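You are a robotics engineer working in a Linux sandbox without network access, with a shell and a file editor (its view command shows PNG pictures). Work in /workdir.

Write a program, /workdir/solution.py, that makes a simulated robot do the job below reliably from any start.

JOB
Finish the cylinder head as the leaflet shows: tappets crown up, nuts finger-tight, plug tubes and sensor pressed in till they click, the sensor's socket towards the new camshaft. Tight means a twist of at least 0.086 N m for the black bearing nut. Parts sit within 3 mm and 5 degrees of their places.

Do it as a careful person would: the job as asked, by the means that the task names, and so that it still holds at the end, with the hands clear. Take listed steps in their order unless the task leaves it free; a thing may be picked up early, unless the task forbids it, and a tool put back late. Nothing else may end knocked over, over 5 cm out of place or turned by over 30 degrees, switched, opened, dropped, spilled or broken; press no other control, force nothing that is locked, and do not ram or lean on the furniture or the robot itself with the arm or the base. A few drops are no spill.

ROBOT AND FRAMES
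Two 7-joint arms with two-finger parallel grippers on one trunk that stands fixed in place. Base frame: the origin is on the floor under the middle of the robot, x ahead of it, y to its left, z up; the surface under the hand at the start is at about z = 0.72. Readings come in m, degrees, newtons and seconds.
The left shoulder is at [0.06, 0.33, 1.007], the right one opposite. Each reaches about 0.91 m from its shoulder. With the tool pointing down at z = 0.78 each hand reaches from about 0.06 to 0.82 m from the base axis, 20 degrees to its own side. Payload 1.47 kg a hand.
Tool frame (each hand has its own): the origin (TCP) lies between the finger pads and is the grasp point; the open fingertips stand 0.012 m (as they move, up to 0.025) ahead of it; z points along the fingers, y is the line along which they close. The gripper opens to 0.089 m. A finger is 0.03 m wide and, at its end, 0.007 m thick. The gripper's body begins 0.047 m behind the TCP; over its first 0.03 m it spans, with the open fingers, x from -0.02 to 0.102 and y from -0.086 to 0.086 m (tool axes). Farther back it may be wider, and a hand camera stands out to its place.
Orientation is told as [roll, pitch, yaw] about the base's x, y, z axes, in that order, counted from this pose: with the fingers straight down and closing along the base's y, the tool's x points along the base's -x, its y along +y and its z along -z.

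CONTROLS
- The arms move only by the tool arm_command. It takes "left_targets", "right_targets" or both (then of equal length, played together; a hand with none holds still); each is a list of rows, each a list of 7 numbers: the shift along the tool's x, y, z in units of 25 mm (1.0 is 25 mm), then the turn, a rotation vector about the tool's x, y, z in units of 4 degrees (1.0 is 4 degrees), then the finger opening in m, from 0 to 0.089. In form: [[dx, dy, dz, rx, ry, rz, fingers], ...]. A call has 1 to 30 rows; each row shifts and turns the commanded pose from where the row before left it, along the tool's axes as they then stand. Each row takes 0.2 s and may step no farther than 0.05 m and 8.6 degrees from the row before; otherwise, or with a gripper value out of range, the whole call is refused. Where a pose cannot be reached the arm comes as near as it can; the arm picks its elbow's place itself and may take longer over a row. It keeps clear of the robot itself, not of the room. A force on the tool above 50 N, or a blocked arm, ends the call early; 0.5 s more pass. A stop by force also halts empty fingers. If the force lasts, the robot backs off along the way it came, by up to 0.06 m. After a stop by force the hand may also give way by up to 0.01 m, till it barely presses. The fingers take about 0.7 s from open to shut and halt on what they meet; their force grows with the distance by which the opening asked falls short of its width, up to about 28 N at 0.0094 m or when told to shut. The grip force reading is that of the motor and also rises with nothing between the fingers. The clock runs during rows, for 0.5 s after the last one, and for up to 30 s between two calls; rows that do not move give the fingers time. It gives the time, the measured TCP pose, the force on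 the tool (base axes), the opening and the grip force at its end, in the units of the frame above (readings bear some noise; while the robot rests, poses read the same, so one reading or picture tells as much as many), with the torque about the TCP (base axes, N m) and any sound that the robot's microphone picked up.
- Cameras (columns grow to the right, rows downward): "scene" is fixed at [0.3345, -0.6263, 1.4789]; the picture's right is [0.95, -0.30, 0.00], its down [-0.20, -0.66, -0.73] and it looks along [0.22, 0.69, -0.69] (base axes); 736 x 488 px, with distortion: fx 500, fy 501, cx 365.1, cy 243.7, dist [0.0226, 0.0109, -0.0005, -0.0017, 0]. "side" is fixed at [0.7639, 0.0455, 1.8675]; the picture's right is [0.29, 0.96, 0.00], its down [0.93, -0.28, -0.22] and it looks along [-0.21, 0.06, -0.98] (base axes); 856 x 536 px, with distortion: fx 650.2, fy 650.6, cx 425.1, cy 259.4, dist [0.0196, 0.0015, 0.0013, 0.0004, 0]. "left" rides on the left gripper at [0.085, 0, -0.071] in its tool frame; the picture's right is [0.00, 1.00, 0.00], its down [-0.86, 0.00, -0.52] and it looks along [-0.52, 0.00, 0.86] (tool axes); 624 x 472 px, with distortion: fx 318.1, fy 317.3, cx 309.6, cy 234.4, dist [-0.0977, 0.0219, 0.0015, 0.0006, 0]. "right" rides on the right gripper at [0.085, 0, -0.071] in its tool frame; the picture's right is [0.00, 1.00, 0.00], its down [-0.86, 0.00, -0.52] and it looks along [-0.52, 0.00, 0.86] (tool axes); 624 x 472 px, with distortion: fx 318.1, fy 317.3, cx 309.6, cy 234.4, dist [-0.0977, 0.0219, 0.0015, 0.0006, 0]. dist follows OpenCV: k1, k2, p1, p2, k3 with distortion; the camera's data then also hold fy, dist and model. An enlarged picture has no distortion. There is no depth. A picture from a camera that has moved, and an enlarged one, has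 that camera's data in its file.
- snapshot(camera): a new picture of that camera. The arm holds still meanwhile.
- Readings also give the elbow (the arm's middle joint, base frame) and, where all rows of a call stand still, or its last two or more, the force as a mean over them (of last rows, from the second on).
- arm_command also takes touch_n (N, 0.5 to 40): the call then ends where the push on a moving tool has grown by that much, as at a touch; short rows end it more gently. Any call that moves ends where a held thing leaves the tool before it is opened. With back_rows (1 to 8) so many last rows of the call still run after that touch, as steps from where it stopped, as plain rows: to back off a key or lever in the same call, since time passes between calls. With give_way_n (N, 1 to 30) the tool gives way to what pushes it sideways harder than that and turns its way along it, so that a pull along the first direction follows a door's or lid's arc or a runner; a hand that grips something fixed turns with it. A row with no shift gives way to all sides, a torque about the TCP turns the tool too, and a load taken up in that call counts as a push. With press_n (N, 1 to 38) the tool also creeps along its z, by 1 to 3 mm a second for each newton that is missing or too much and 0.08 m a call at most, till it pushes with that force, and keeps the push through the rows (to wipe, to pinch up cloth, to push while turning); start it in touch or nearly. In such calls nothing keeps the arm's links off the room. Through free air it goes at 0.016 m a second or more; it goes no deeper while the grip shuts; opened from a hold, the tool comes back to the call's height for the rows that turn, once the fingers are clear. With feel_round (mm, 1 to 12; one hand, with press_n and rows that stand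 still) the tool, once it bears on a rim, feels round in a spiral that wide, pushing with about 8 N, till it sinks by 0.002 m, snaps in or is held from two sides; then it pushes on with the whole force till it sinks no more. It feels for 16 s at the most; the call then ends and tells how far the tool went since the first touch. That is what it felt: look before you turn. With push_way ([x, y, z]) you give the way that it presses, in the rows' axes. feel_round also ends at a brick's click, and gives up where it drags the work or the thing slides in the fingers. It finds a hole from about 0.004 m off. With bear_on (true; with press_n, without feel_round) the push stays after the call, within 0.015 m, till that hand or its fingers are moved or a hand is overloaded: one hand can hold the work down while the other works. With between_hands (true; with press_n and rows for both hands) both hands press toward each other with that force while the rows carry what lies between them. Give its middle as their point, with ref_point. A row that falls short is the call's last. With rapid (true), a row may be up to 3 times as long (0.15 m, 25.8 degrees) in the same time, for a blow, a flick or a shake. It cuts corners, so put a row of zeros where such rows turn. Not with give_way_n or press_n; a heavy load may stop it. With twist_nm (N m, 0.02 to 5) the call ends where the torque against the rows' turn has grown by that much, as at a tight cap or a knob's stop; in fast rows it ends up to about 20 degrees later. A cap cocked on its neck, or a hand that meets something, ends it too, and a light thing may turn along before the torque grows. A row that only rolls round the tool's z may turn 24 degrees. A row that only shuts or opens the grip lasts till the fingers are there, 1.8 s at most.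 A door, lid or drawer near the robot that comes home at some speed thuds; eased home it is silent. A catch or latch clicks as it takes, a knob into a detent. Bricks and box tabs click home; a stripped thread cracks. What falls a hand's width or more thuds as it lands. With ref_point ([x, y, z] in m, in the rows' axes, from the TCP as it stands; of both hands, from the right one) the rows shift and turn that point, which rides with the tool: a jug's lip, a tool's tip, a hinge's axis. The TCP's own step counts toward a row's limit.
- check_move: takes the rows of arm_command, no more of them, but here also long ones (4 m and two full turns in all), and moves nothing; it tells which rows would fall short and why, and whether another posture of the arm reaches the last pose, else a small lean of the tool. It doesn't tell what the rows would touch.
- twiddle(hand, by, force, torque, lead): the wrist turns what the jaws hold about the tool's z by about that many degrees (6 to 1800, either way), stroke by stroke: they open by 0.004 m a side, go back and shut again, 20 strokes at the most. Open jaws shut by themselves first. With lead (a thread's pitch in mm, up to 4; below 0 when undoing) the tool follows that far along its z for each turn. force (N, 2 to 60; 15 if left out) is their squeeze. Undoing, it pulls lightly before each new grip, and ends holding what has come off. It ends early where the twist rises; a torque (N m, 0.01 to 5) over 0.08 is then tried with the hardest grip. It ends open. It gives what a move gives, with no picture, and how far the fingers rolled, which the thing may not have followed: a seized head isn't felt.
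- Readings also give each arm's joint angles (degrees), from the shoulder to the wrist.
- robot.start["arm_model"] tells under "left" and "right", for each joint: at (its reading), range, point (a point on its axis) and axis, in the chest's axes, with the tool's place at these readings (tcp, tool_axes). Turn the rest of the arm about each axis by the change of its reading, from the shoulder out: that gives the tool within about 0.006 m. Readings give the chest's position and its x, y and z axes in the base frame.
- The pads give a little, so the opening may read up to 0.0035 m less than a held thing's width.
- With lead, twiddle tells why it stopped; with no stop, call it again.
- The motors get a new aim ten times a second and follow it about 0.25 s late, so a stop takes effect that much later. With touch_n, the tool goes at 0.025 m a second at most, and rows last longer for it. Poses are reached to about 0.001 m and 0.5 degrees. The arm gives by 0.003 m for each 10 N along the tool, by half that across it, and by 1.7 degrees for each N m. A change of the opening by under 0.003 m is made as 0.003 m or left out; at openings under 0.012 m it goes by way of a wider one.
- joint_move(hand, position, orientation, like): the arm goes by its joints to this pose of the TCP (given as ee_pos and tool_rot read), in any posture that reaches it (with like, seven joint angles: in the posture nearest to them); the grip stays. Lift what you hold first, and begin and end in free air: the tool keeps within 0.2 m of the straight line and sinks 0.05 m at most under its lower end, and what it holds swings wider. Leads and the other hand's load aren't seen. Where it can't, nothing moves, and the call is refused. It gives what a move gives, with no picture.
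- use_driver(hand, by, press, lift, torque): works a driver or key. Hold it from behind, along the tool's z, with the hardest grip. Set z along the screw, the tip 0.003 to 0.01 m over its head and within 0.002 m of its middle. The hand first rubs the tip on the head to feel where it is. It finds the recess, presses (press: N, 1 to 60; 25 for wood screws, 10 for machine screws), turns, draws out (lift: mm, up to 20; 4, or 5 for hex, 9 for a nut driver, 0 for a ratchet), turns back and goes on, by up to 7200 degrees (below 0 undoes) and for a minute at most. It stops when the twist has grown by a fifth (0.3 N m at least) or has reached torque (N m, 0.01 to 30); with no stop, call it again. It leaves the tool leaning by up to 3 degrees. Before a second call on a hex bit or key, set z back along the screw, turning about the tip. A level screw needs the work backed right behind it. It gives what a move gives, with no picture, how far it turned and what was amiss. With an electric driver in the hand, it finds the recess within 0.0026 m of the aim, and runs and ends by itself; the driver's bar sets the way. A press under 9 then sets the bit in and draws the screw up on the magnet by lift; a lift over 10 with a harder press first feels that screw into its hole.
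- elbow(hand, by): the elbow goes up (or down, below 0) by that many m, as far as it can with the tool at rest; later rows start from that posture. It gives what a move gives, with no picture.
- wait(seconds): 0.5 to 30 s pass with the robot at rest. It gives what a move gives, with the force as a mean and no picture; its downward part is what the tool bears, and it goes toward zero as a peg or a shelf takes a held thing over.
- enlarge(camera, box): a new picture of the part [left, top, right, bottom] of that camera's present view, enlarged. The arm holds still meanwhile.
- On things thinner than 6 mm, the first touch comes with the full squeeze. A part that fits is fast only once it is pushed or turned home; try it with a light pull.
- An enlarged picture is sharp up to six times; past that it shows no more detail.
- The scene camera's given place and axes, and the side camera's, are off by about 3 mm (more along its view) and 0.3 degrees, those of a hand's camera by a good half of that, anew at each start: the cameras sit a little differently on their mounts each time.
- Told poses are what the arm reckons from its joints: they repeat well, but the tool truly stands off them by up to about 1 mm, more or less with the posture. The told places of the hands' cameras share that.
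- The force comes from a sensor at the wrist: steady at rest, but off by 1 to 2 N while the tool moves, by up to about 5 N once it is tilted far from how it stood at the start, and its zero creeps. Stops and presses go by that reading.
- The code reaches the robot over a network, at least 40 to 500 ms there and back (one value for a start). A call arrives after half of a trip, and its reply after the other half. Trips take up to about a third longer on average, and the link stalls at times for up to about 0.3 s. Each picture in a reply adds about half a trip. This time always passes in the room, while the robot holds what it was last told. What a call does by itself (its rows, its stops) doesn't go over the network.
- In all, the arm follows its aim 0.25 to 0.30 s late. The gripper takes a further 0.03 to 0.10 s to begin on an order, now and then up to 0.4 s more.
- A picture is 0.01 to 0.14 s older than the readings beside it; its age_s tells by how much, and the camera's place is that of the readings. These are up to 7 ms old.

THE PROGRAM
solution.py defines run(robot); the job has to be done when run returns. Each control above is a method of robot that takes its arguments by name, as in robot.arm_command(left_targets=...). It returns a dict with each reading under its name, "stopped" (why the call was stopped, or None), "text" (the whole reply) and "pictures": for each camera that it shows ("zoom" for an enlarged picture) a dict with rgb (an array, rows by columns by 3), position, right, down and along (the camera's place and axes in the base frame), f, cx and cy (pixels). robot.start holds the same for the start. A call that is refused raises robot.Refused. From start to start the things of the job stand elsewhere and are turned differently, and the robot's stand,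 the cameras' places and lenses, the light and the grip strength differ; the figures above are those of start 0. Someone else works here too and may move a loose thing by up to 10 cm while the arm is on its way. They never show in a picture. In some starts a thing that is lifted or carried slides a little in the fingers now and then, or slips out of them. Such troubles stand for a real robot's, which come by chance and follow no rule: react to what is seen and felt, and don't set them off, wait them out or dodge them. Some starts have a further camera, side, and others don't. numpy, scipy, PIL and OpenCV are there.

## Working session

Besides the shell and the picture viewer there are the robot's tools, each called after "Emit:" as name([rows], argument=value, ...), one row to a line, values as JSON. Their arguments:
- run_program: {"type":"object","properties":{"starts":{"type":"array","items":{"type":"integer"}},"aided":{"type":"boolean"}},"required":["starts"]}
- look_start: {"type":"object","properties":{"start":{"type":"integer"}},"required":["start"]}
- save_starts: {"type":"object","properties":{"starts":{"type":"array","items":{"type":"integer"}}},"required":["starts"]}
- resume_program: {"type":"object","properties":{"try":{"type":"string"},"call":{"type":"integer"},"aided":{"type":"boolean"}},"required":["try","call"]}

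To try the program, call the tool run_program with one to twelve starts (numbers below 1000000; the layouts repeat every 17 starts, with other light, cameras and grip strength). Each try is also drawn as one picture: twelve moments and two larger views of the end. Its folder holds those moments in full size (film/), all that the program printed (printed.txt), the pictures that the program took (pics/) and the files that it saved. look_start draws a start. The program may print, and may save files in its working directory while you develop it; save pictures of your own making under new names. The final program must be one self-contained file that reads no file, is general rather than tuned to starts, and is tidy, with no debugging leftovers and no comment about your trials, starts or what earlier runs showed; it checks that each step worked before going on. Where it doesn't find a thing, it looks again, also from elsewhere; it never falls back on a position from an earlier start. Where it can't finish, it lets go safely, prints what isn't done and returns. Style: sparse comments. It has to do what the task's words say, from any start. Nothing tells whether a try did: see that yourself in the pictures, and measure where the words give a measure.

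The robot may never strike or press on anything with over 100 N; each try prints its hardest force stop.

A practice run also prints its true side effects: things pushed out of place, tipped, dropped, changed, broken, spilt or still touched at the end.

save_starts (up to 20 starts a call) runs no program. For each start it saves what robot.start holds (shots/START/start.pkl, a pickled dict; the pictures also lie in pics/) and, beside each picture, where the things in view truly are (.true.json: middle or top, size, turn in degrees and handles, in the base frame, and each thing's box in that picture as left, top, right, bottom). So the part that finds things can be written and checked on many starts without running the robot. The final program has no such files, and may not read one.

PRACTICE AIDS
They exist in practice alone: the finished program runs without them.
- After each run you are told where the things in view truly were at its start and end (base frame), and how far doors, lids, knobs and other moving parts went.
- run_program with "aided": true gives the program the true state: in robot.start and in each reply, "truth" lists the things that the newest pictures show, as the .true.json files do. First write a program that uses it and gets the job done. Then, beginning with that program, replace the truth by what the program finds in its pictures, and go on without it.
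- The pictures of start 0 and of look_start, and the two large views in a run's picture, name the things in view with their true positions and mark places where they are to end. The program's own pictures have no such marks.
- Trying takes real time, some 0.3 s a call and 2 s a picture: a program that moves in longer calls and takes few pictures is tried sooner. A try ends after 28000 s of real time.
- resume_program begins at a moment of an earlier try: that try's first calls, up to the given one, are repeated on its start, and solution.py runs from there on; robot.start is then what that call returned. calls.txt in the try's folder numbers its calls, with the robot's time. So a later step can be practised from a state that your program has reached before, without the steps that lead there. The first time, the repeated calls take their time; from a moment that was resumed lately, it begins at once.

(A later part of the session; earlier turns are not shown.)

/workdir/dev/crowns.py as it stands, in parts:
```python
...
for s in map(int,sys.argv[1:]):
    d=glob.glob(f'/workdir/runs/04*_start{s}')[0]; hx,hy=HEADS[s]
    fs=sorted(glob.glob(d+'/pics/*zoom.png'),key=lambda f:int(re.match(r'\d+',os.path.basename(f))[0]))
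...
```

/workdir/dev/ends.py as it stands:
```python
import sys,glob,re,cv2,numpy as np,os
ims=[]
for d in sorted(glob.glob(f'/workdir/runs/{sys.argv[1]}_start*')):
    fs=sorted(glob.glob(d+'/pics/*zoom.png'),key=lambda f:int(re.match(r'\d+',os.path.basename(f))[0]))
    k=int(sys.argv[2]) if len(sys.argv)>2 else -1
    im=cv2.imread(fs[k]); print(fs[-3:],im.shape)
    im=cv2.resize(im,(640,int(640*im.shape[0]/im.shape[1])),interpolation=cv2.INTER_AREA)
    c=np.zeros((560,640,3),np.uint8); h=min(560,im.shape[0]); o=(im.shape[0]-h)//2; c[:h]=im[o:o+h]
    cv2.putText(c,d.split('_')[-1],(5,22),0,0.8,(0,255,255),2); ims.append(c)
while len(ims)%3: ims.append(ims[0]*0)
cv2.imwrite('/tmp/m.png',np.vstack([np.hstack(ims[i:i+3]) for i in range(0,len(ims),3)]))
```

Emit:
run_program(starts=[133,150,121,125,126,128])

```text
start 133: the program ran to its end; ended at 3025 s after 1051 calls; force stops 0; side effects: none; picture: runs/050_start133/film.png
truly, at the start (base frame, m): bucket tappet middle [0.666, 0.118, 0.732], turned -134.0 degrees; bucket tappet middle [0.515, 0.359, 0.732], turned 18.0 degrees; bucket tappet middle [0.731, 0.1, 0.732], turned 99.0 degrees; bucket tappet middle [0.403, 0.352, 0.732], turned 169.0 degrees; bucket tappet middle [0.404, 0.288, 0.732], turned 74.0 degrees; bucket tappet middle [0.317, 0.342, 0.732], turned -21.0 degrees; inlet camshaft middle [0.327, 0.061, 0.75], turned -90.0 degrees; bearing cap middle [0.61, -0.349, 0.73], turned -84.0 degrees; bearing cap middle [0.635, 0.005, 0.73], turned -20.0 degrees; bearing cap middle [0.402, -0.231, 0.73], turned -9.0 degrees; black bearing nut middle [0.326, -0.299, 0.725], turned -127.0 degrees; black bearing nut middle [0.537, -0.167, 0.725], turned -96.0 degrees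; plug tube middle [0.563, 0.292, 0.733], turned -13.0 degrees; black bearing nut middle [0.382, 0.004, 0.725], turned -89.0 degrees; black bearing nut middle [0.625, -0.16, 0.725], turned 170.0 degrees; plug tube middle [0.492, 0.445, 0.733], turned -153.0 degrees
truly, at the end (base frame, m): bucket tappet middle [0.448, -0.011, 0.788], turned 35.0 degrees; bucket tappet middle [0.448, 0.107, 0.788], turned 13.0 degrees; bucket tappet middle [0.448, 0.025, 0.788], turned 116.0 degrees; bucket tappet middle [0.448, 0.071, 0.788], turned 44.0 degrees; bucket tappet middle [0.448, -0.057, 0.788], turned -167.0 degrees; bucket tappet middle [0.448, 0.153, 0.788], turned -173.0 degrees; inlet camshaft middle [0.448, 0.061, 0.815], turned -90.0 degrees; bearing cap middle [0.448, 0.049, 0.826], turned -90.0 degrees; bearing cap middle [0.448, 0.13, 0.826], turned -89.0 degrees; bearing cap middle [0.448, -0.033, 0.826], turned 90.0 degrees; black bearing nut middle [0.469, 0.048, 0.841], turned 73.0 degrees; black bearing nut middle [0.427, -0.034, 0.841], turned 76.0 degrees; plug tube middle [0.515, -0.034, 0.808], turned 105.0 degrees; black bearing nut middle [0.469, 0.13, 0.841], turned 74.0 degrees; black bearing nut middle [0.469, -0.034, 0.841], turned 13.0 degrees; plug tube middle [0.515, 0.048, 0.808], turned -15.0 degrees
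Trying again: the nut is not where it was.

start 150: the program ran to its end; ended at 3084 s after 1103 calls; force stops 0; side effects: none; picture: runs/050_start150/film.png
truly, at the start (base frame, m): bucket tappet middle [0.666, 0.118, 0.732], turned -134.0 degrees; bucket tappet middle [0.515, 0.359, 0.732], turned 18.0 degrees; bucket tappet middle [0.731, 0.1, 0.732], turned 99.0 degrees; bucket tappet middle [0.403, 0.352, 0.732], turned 169.0 degrees; bucket tappet middle [0.404, 0.288, 0.732], turned 74.0 degrees; bucket tappet middle [0.317, 0.342, 0.732], turned -21.0 degrees; inlet camshaft middle [0.327, 0.061, 0.75], turned -90.0 degrees; bearing cap middle [0.61, -0.349, 0.73], turned -84.0 degrees; bearing cap middle [0.635, 0.005, 0.73], turned -20.0 degrees; bearing cap middle [0.402, -0.231, 0.73], turned -9.0 degrees; black bearing nut middle [0.326, -0.299, 0.725], turned -127.0 degrees; black bearing nut middle [0.537, -0.167, 0.725], turned -96.0 degrees; plug tube middle [0.563, 0.292, 0.733], turned -13.0 degrees; black bearing nut middle [0.382, 0.004, 0.725], turned -89.0 degrees; black bearing nut middle [0.625, -0.16, 0.725], turned 170.0 degrees; plug tube middle [0.492, 0.445, 0.733], turned -153.0 degrees
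truly, at the end (base frame, m): bucket tappet middle [0.448, -0.011, 0.788], turned -77.0 degrees; bucket tappet middle [0.448, 0.071, 0.788], turned -29.0 degrees; bucket tappet middle [0.448, 0.025, 0.788], turned -145.0 degrees; bucket tappet middle [0.448, 0.153, 0.788], turned -11.0 degrees; bucket tappet middle [0.448, -0.057, 0.788], turned 136.0 degrees; bucket tappet middle [0.448, 0.107, 0.788], turned -2.0 degrees; inlet camshaft middle [0.448, 0.062, 0.815], turned -90.0 degrees; bearing cap middle [0.448, 0.048, 0.826], turned -90.0 degrees; bearing cap middle [0.448, 0.13, 0.826], turned -90.0 degrees; bearing cap middle [0.448, -0.033, 0.826], turned 90.0 degrees; black bearing nut middle [0.469, 0.048, 0.841], turned 75.0 degrees; black bearing nut middle [0.427, -0.034, 0.841], turned 76.0 degrees; plug tube middle [0.515, -0.034, 0.808], turned -150.0 degrees; black bearing nut middle [0.469, 0.13, 0.841], turned 73.0 degrees; black bearing nut middle [0.469, -0.034, 0.841], turned -47.0 degrees; plug tube middle [0.515, 0.048, 0.808], turned 105.0 degrees
Trying again: a tappet slipped out of the fingers.
Trying again: a tappet slipped out of the fingers.
Trying again: the plug tube is not where it was.

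start 121: the program ran to its end; ended at 2883 s after 1123 calls; force stops 0; side effects: none; picture: runs/050_start121/film.png
truly, at the start (base frame, m): bucket tappet middle [0.596, 0.249, 0.732], turned -104.0 degrees; bucket tappet middle [0.461, 0.203, 0.732], turned -53.0 degrees; bucket tappet middle [0.563, 0.195, 0.732], turned 166.0 degrees; bucket tappet middle [0.619, 0.341, 0.732], turned -136.0 degrees; bucket tappet middle [0.804, 0.302, 0.732], turned -17.0 degrees; bucket tappet middle [0.477, 0.118, 0.732], turned 0.0 degrees; inlet camshaft middle [0.809, -0.029, 0.74], turned 88.0 degrees; bearing cap middle [0.636, -0.293, 0.73], turned -154.0 degrees; bearing cap middle [0.526, -0.338, 0.73], turned 101.0 degrees; bearing cap middle [0.719, -0.449, 0.73], turned -142.0 degrees; black bearing nut middle [0.567, -0.388, 0.725], turned -13.0 degrees; black bearing nut middle [0.478, -0.204, 0.725], turned -14.0 degrees; plug tube middle [0.433, 0.093, 0.733], turned 133.0 degrees; black bearing nut middle [0.493, -0.436, 0.725], turned -80.0 degrees; black bearing nut middle [0.75, -0.386, 0.725], turned 150.0 degrees; plug tube middle [0.773, 0.175, 0.733], turned 54.0 degrees
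truly, at the end (base frame, m): bucket tappet middle [0.598, -0.029, 0.788], turned 131.0 degrees; bucket tappet middle [0.598, -0.111, 0.788], turned 10.0 degrees; bucket tappet middle [0.598, -0.075, 0.788], turned -173.0 degrees; bucket tappet middle [0.598, 0.007, 0.788], turned -127.0 degrees; bucket tappet middle [0.598, 0.053, 0.788], turned -98.0 degrees; bucket tappet middle [0.598, -0.157, 0.788], turned 47.0 degrees; inlet camshaft middle [0.598, -0.039, 0.815], turned -90.0 degrees; bearing cap middle [0.598, -0.052, 0.826], turned -90.0 degrees; bearing cap middle [0.598, -0.133, 0.826], turned -90.0 degrees; bearing cap middle [0.598, 0.03, 0.826], turned 90.0 degrees; black bearing nut middle [0.577, -0.052, 0.841], turned -164.0 degrees; black bearing nut middle [0.577, -0.134, 0.841], turned 134.0 degrees; plug tube middle [0.665, 0.03, 0.808], turned -35.0 degrees; black bearing nut middle [0.577, 0.03, 0.841], turned 135.0 degrees; black bearing nut middle [0.619, -0.052, 0.841], turned -46.0 degrees; plug tube middle [0.665, -0.052, 0.808], turned 75.0 degrees
Trying again: a bearing cap slipped out of the fingers.
Trying again: a bearing cap slipped out of the fingers.
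Trying again: a bearing cap slipped out of the fingers.

start 125: the program ran to its end; ended at 2668 s after 1027 calls; force stops 0; side effects: none; picture: runs/050_start125/film.png
truly, at the start (base frame, m): bucket tappet middle [0.736, 0.058, 0.732], turned -99.0 degrees; bucket tappet middle [0.468, 0.122, 0.732], turned 23.0 degrees; bucket tappet middle [0.774, 0.006, 0.732], turned 28.0 degrees; bucket tappet middle [0.538, 0.187, 0.732], turned -138.0 degrees; bucket tappet middle [0.391, 0.357, 0.732], turned 96.0 degrees; bucket tappet middle [0.606, 0.264, 0.732], turned -79.0 degrees; inlet camshaft middle [0.287, 0.008, 0.74], turned 87.0 degrees; bearing cap middle [0.47, -0.346, 0.73], turned -88.0 degrees; bearing cap middle [0.607, -0.329, 0.73], turned 10.0 degrees; bearing cap middle [0.604, -0.47, 0.73], turned -62.0 degrees; black bearing nut middle [0.382, -0.2, 0.725], turned 173.0 degrees; black bearing nut middle [0.543, -0.526, 0.725], turned 2.0 degrees; plug tube middle [0.639, -0.066, 0.733], turned -119.0 degrees; black bearing nut middle [0.505, -0.503, 0.725], turned 153.0 degrees; black bearing nut middle [0.513, -0.409, 0.725], turned 0.0 degrees; plug tube middle [0.369, 0.121, 0.733], turned 32.0 degrees
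truly, at the end (base frame, m): bucket tappet middle [0.448, -0.043, 0.788], turned -130.0 degrees; bucket tappet middle [0.448, -0.207, 0.788], turned 127.0 degrees; bucket tappet middle [0.448, 0.003, 0.788], turned -34.0 degrees; bucket tappet middle [0.448, -0.161, 0.788], turned -7.0 degrees; bucket tappet middle [0.448, -0.079, 0.788], turned -25.0 degrees; bucket tappet middle [0.448, -0.125, 0.788], turned -69.0 degrees; inlet camshaft middle [0.448, -0.088, 0.815], turned -90.0 degrees; bearing cap middle [0.448, -0.184, 0.826], turned 90.0 degrees; bearing cap middle [0.448, -0.019, 0.826], turned 90.0 degrees; bearing cap middle [0.448, -0.102, 0.826], turned 90.0 degrees; black bearing nut middle [0.469, -0.02, 0.841], turned -46.0 degrees; black bearing nut middle [0.469, -0.102, 0.841], turned -166.0 degrees; plug tube middle [0.515, -0.102, 0.808], turned -15.0 degrees; black bearing nut middle [0.427, -0.102, 0.841], turned 15.0 degrees; black bearing nut middle [0.469, -0.184, 0.841], turned 136.0 degrees; plug tube middle [0.515, -0.184, 0.808], turned 45.0 degrees
Trying again: the fingers met something at the nut.

start 126: the program ran to its end; ended at 5135 s after 1499 calls; force stops 0; side effects: none; picture: runs/050_start126/film.png
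truly, at the start (base frame, m): bucket tappet middle [0.695, 0.264, 0.732], turned -108.0 degrees; bucket tappet middle [0.482, 0.432, 0.732], turned 1.0 degrees; bucket tappet middle [0.501, 0.532, 0.732], turned 16.0 degrees; bucket tappet middle [0.375, 0.517, 0.732], turned -23.0 degrees; bucket tappet middle [0.676, 0.115, 0.732], turned 60.0 degrees; bucket tappet middle [0.67, 0.371, 0.732], turned 25.0 degrees; inlet camshaft middle [0.327, 0.111, 0.75], turned -90.0 degrees; bearing cap middle [0.438, -0.22, 0.73], turned -153.0 degrees; bearing cap middle [0.551, -0.345, 0.73], turned -14.0 degrees; bearing cap middle [0.659, -0.138, 0.73], turned 6.0 degrees; black bearing nut middle [0.608, -0.104, 0.725], turned 178.0 degrees; black bearing nut middle [0.268, 0.16, 0.725], turned 55.0 degrees; plug tube middle [0.316, 0.422, 0.733], turned 166.0 degrees; black bearing nut middle [0.399, -0.099, 0.725], turned 130.0 degrees; black bearing nut middle [0.348, -0.129, 0.725], turned 148.0 degrees; plug tube middle [0.703, 0.441, 0.733], turned 136.0 degrees
truly, at the end (base frame, m): bucket tappet middle [0.448, 0.039, 0.788], turned 87.0 degrees; bucket tappet middle [0.448, 0.075, 0.788], turned 57.0 degrees; bucket tappet middle [0.448, 0.203, 0.788], turned -13.0 degrees; bucket tappet middle [0.448, 0.157, 0.788], turned -56.0 degrees; bucket tappet middle [0.448, -0.007, 0.788], turned -95.0 degrees; bucket tappet middle [0.448, 0.12, 0.788], turned 23.0 degrees; inlet camshaft middle [0.448, 0.111, 0.815], turned -90.0 degrees; bearing cap middle [0.448, 0.017, 0.826], turned -90.0 degrees; bearing cap middle [0.448, 0.181, 0.826], turned 90.0 degrees; bearing cap middle [0.448, 0.099, 0.826], turned 90.0 degrees; black bearing nut middle [0.469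, 0.016, 0.841], turned -46.0 degrees; black bearing nut middle [0.427, 0.098, 0.841], turned 134.0 degrees; plug tube middle [0.515, 0.016, 0.808], turned 2.0 degrees; black bearing nut middle [0.427, 0.016, 0.841], turned -45.0 degrees; black bearing nut middle [0.427, 0.18, 0.841], turned -104.0 degrees; plug tube middle [0.515, 0.098, 0.808], turned -31.0 degrees
Trying again: a camshaft slipped out of the fingers.
Trying again: the fingers did not close well on the plug tube.
Trying again: the fingers did not close well on the camshaft.
Trying again: the fingers did not close well on the camshaft.
Trying again: the fingers did not close well on the camshaft.
Trying again: the fingers did not close well on the camshaft.
Trying again: the fingers did not close well on the camshaft.
Trying again: the fingers did not close well on the camshaft.
Trying again: the fingers did not close well on the camshaft.
Trying again: the fingers did not close well on the camshaft.
Trying again: the fingers did not close well on the camshaft.
Trying again: the fingers did not close well on the camshaft.
Trying again: the fingers did not close well on the camshaft.
Trying again: the fingers did not close well on the camshaft.
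Trying again: the fingers did not close well on the camshaft.
Trying again: the fingers did not close well on the camshaft.

start 128: the program ran to its end; ended at 2978 s after 980 calls; force stops 0; side effects: none; picture: runs/050_start128/film.png
truly, at the start (base frame, m): bucket tappet middle [0.318, 0.13, 0.732], turned 180.0 degrees; bucket tappet middle [0.72, 0.146, 0.732], turned 86.0 degrees; bucket tappet middle [0.441, 0.045, 0.732], turned -176.0 degrees; bucket tappet middle [0.517, 0.364, 0.732], turned -24.0 degrees; bucket tappet middle [0.772, 0.342, 0.732], turned -131.0 degrees; bucket tappet middle [0.658, 0.34, 0.732], turned 126.0 degrees; inlet camshaft middle [0.377, 0.061, 0.75], turned -90.0 degrees; bearing cap middle [0.428, -0.443, 0.73], turned 126.0 degrees; bearing cap middle [0.526, -0.233, 0.73], turned 72.0 degrees; bearing cap middle [0.429, -0.282, 0.73], turned 20.0 degrees; black bearing nut middle [0.565, -0.284, 0.725], turned -62.0 degrees; black bearing nut middle [0.587, -0.167, 0.725], turned 73.0 degrees; plug tube middle [0.822, 0.138, 0.733], turned 54.0 degrees; black bearing nut middle [0.479, -0.351, 0.725], turned -150.0 degrees; black bearing nut middle [0.38, -0.264, 0.725], turned -165.0 degrees; plug tube middle [0.474, 0.286, 0.733], turned 2.0 degrees
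truly, at the end (base frame, m): bucket tappet middle [0.498, -0.057, 0.788], turned -57.0 degrees; bucket tappet middle [0.498, -0.011, 0.788], turned -77.0 degrees; bucket tappet middle [0.498, 0.153, 0.788], turned 105.0 degrees; bucket tappet middle [0.498, 0.025, 0.788], turned 154.0 degrees; bucket tappet middle [0.498, 0.107, 0.788], turned 36.0 degrees; bucket tappet middle [0.498, 0.071, 0.788], turned 122.0 degrees; inlet camshaft middle [0.498, 0.062, 0.815], turned -90.0 degrees; bearing cap middle [0.498, 0.13, 0.826], turned -90.0 degrees; bearing cap middle [0.498, -0.034, 0.826], turned 90.0 degrees; bearing cap middle [0.498, 0.049, 0.826], turned 90.0 degrees; black bearing nut middle [0.519, 0.048, 0.841], turned 132.0 degrees; black bearing nut middle [0.477, -0.034, 0.841], turned 134.0 degrees; plug tube middle [0.565, 0.13, 0.808], turned 144.0 degrees; black bearing nut middle [0.519, 0.13, 0.841], turned 14.0 degrees; black bearing nut middle [0.477, 0.13, 0.841], turned -45.0 degrees; plug tube middle [0.565, -0.034, 0.808], turned -135.0 degrees
Trying again: the tappet is not where it was.
```

```bash
cd /workdir; cmp solution.py runs/050_start128/solution.py && echo same; cd dev; rm -f /tmp/m.png; python3 ends.py 049 >/dev/null; python3 -c "
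import cv2;a=cv2.imread('/tmp/m.png');cv2.imwrite('/tmp/e49.png',cv2.resize(a,None,fx=.7,fy=.7,interpolation=cv2.INTER_AREA))"; python3 ends.py 050 >/dev/null; cp /tmp/m.png /tmp/ends.png; sed -i "s/runs\/04\*_start{s}')\[0\]/runs\/0[45]*_start{s}'); d=sorted(d)[-1]/" crowns.py; MORE="HEADS.update({133:(.515,.048),150:(.515,.048),121:(.665,-.052),125:(.515,-.102),126:(.515,.098),128:(.565,.048),134:(.515,-.102),131:(.515,.098),120:(.665,.098),129:(.615,.048)})" python3 crowns.py 133 150 121 125 126 128 134 131 120 129; for s in 133 150 121 125 126 128; do stat -c '%n %y' ../runs/050_start$s/calls.txt | cut -c9-50; done
```

```text
same
050_start133/calls.txt 1970-01-01 00:00:00
050_start150/calls.txt 1970-01-01 00:00:00
050_start121/calls.txt 1970-01-01 00:00:00
050_start125/calls.txt 1970-01-01 00:00:00
050_start126/calls.txt 1970-01-01 00:00:00
050_start128/calls.txt 1970-01-01 00:00:00
```

View /tmp/ends.png

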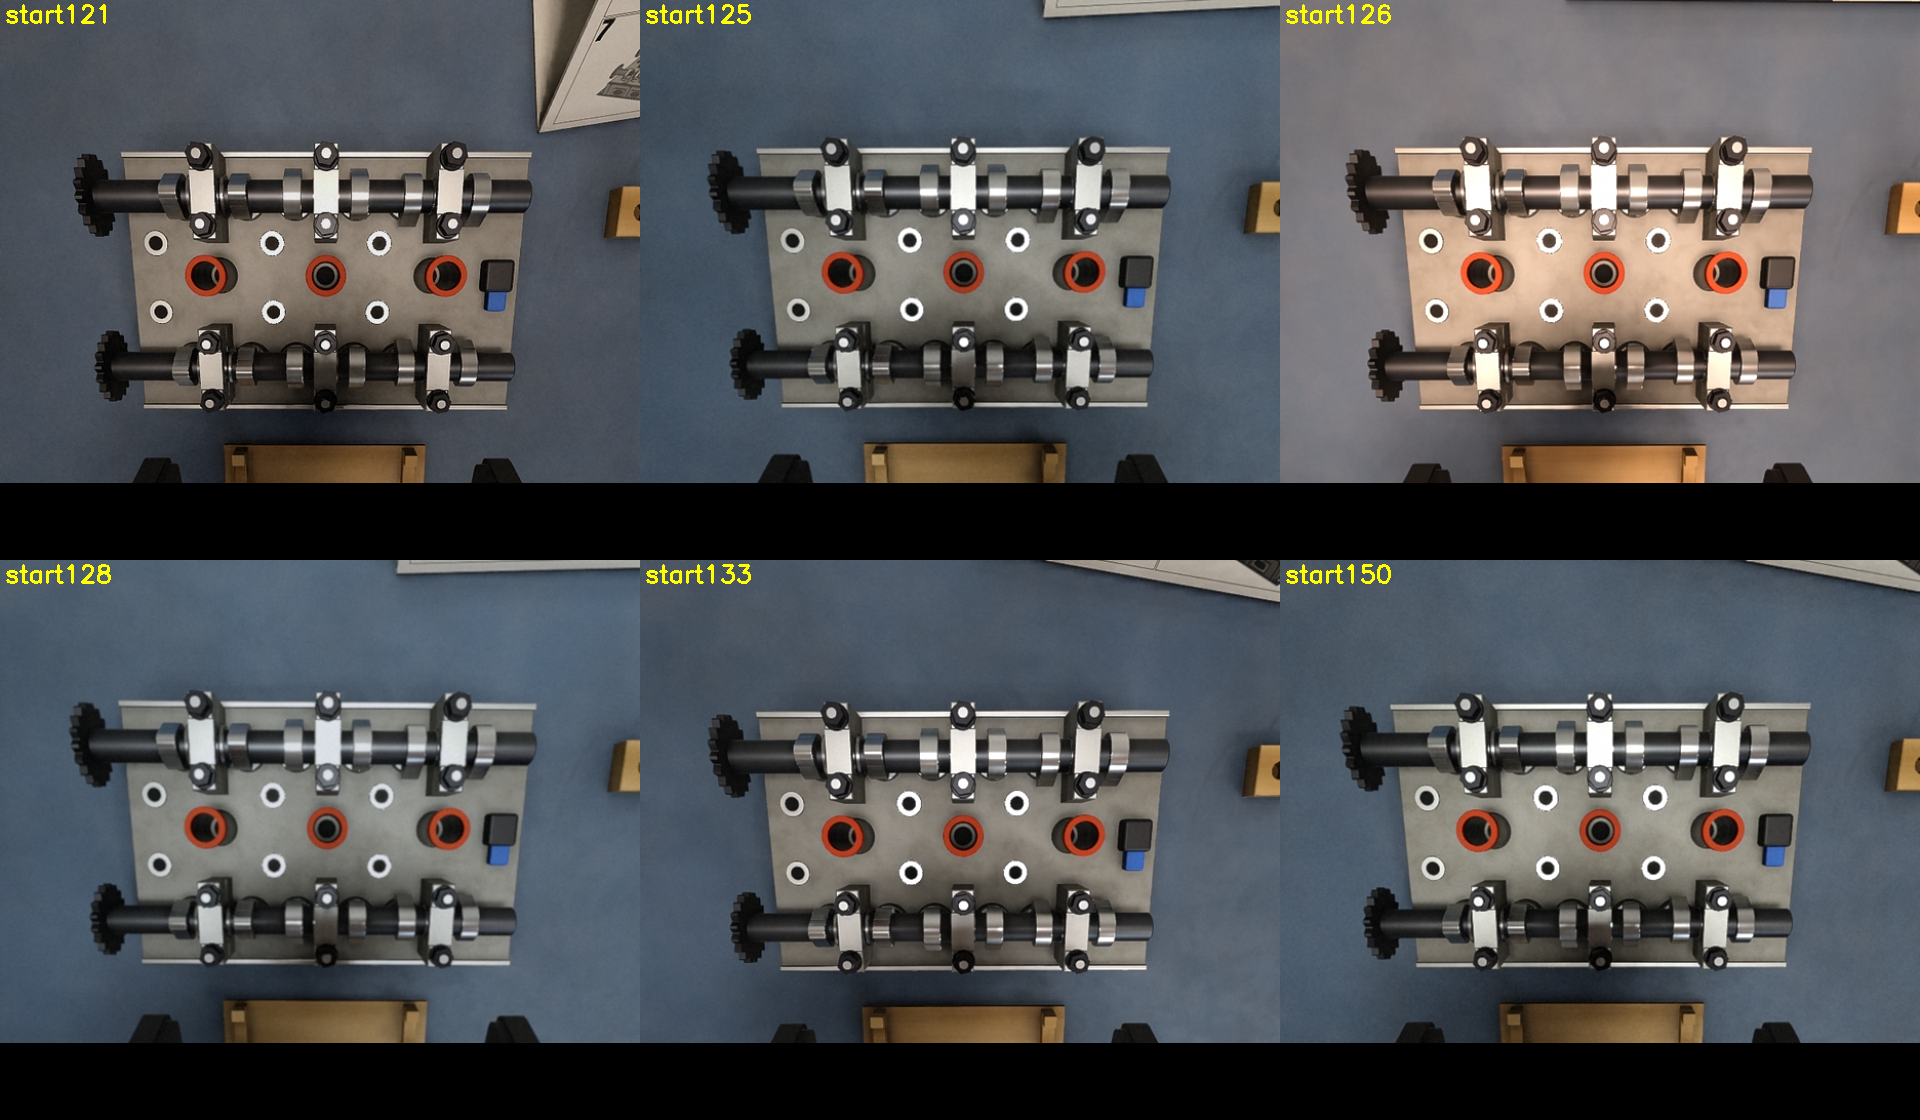

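View /tmp/e49.png

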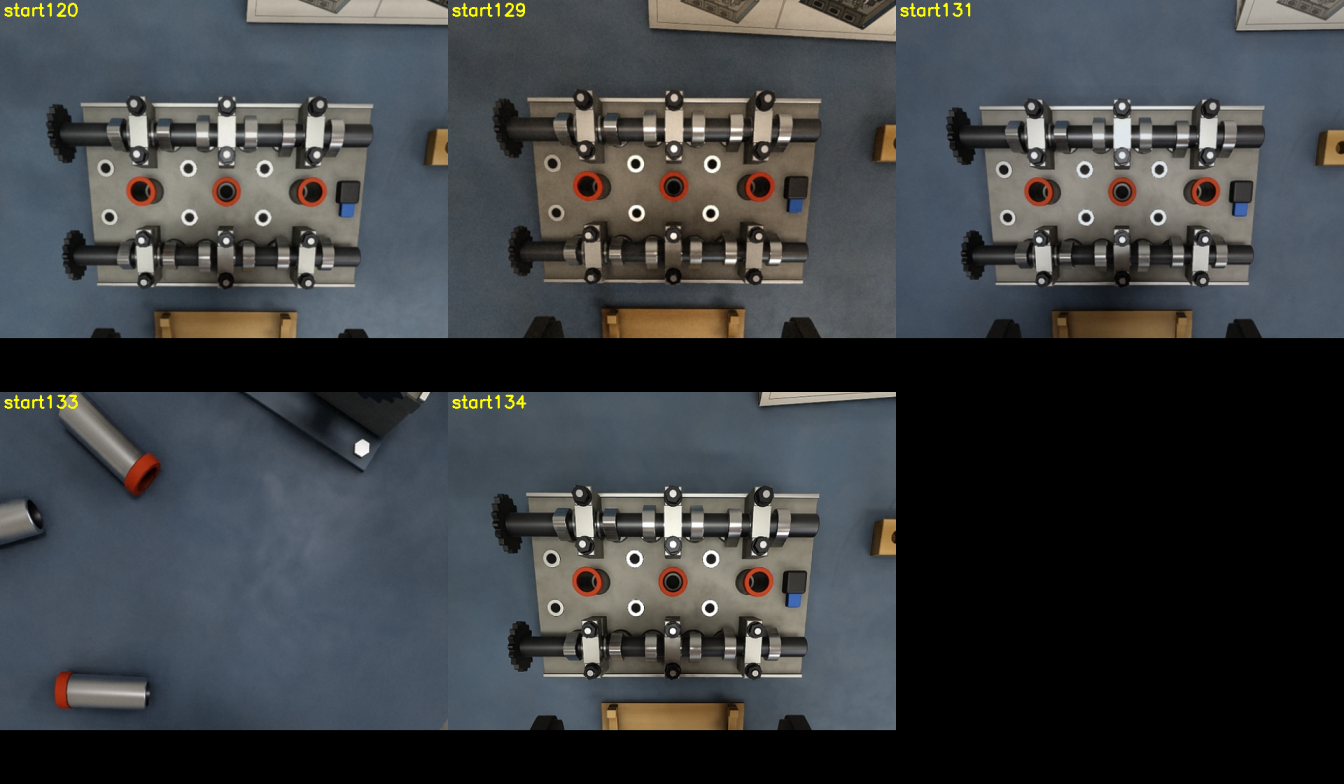

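View /tmp/m.png

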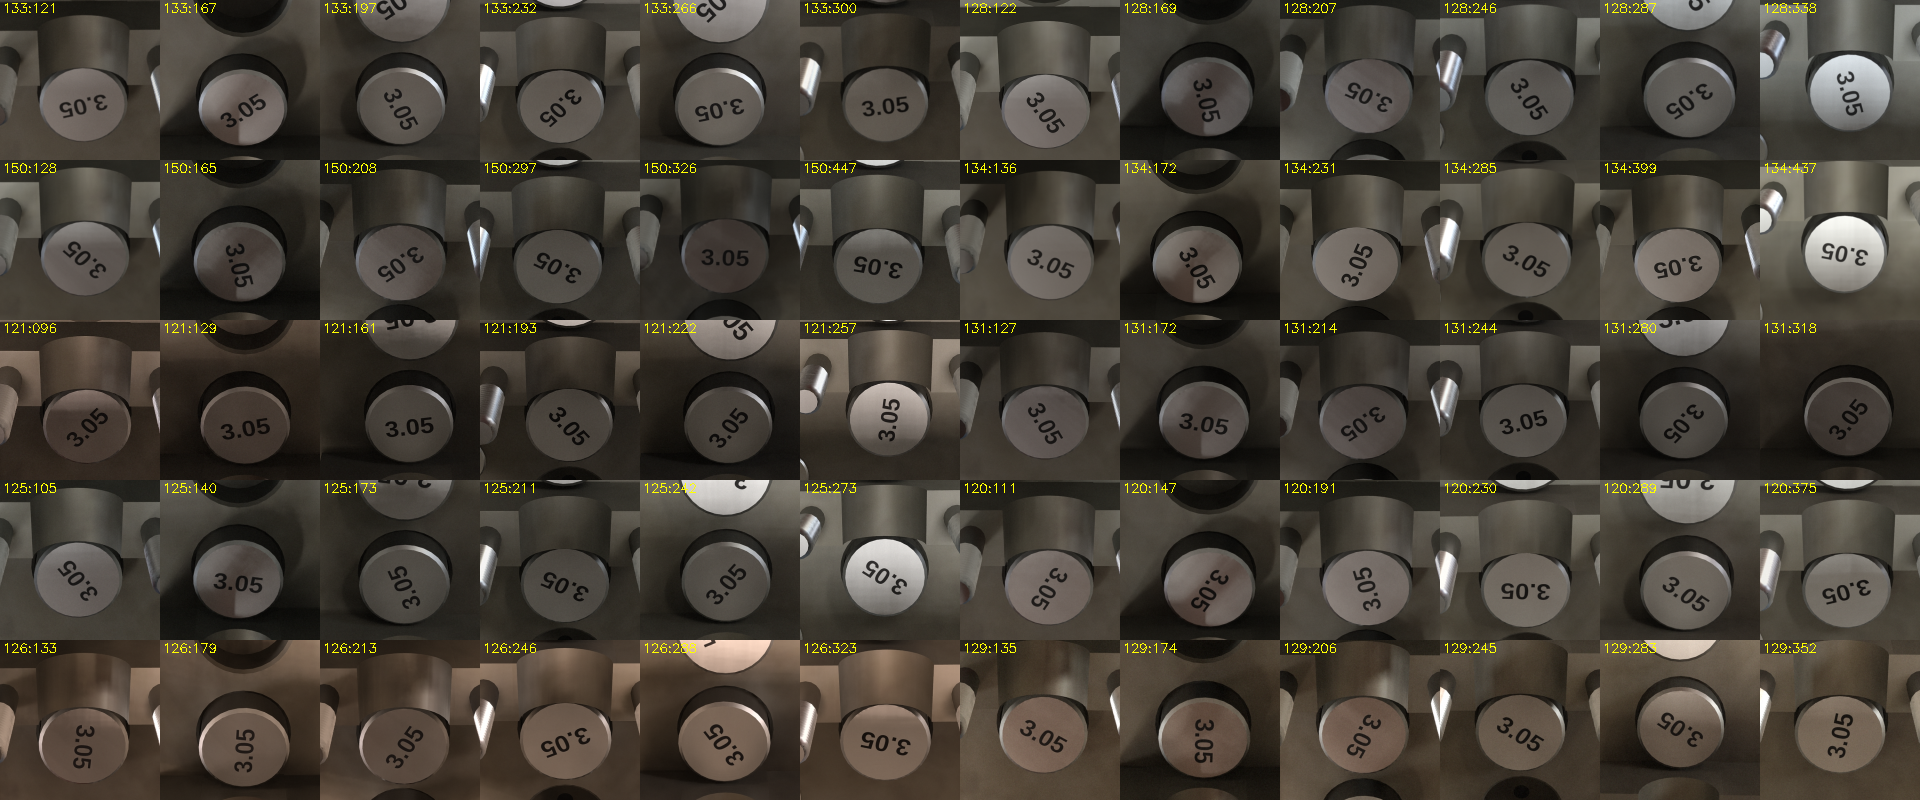

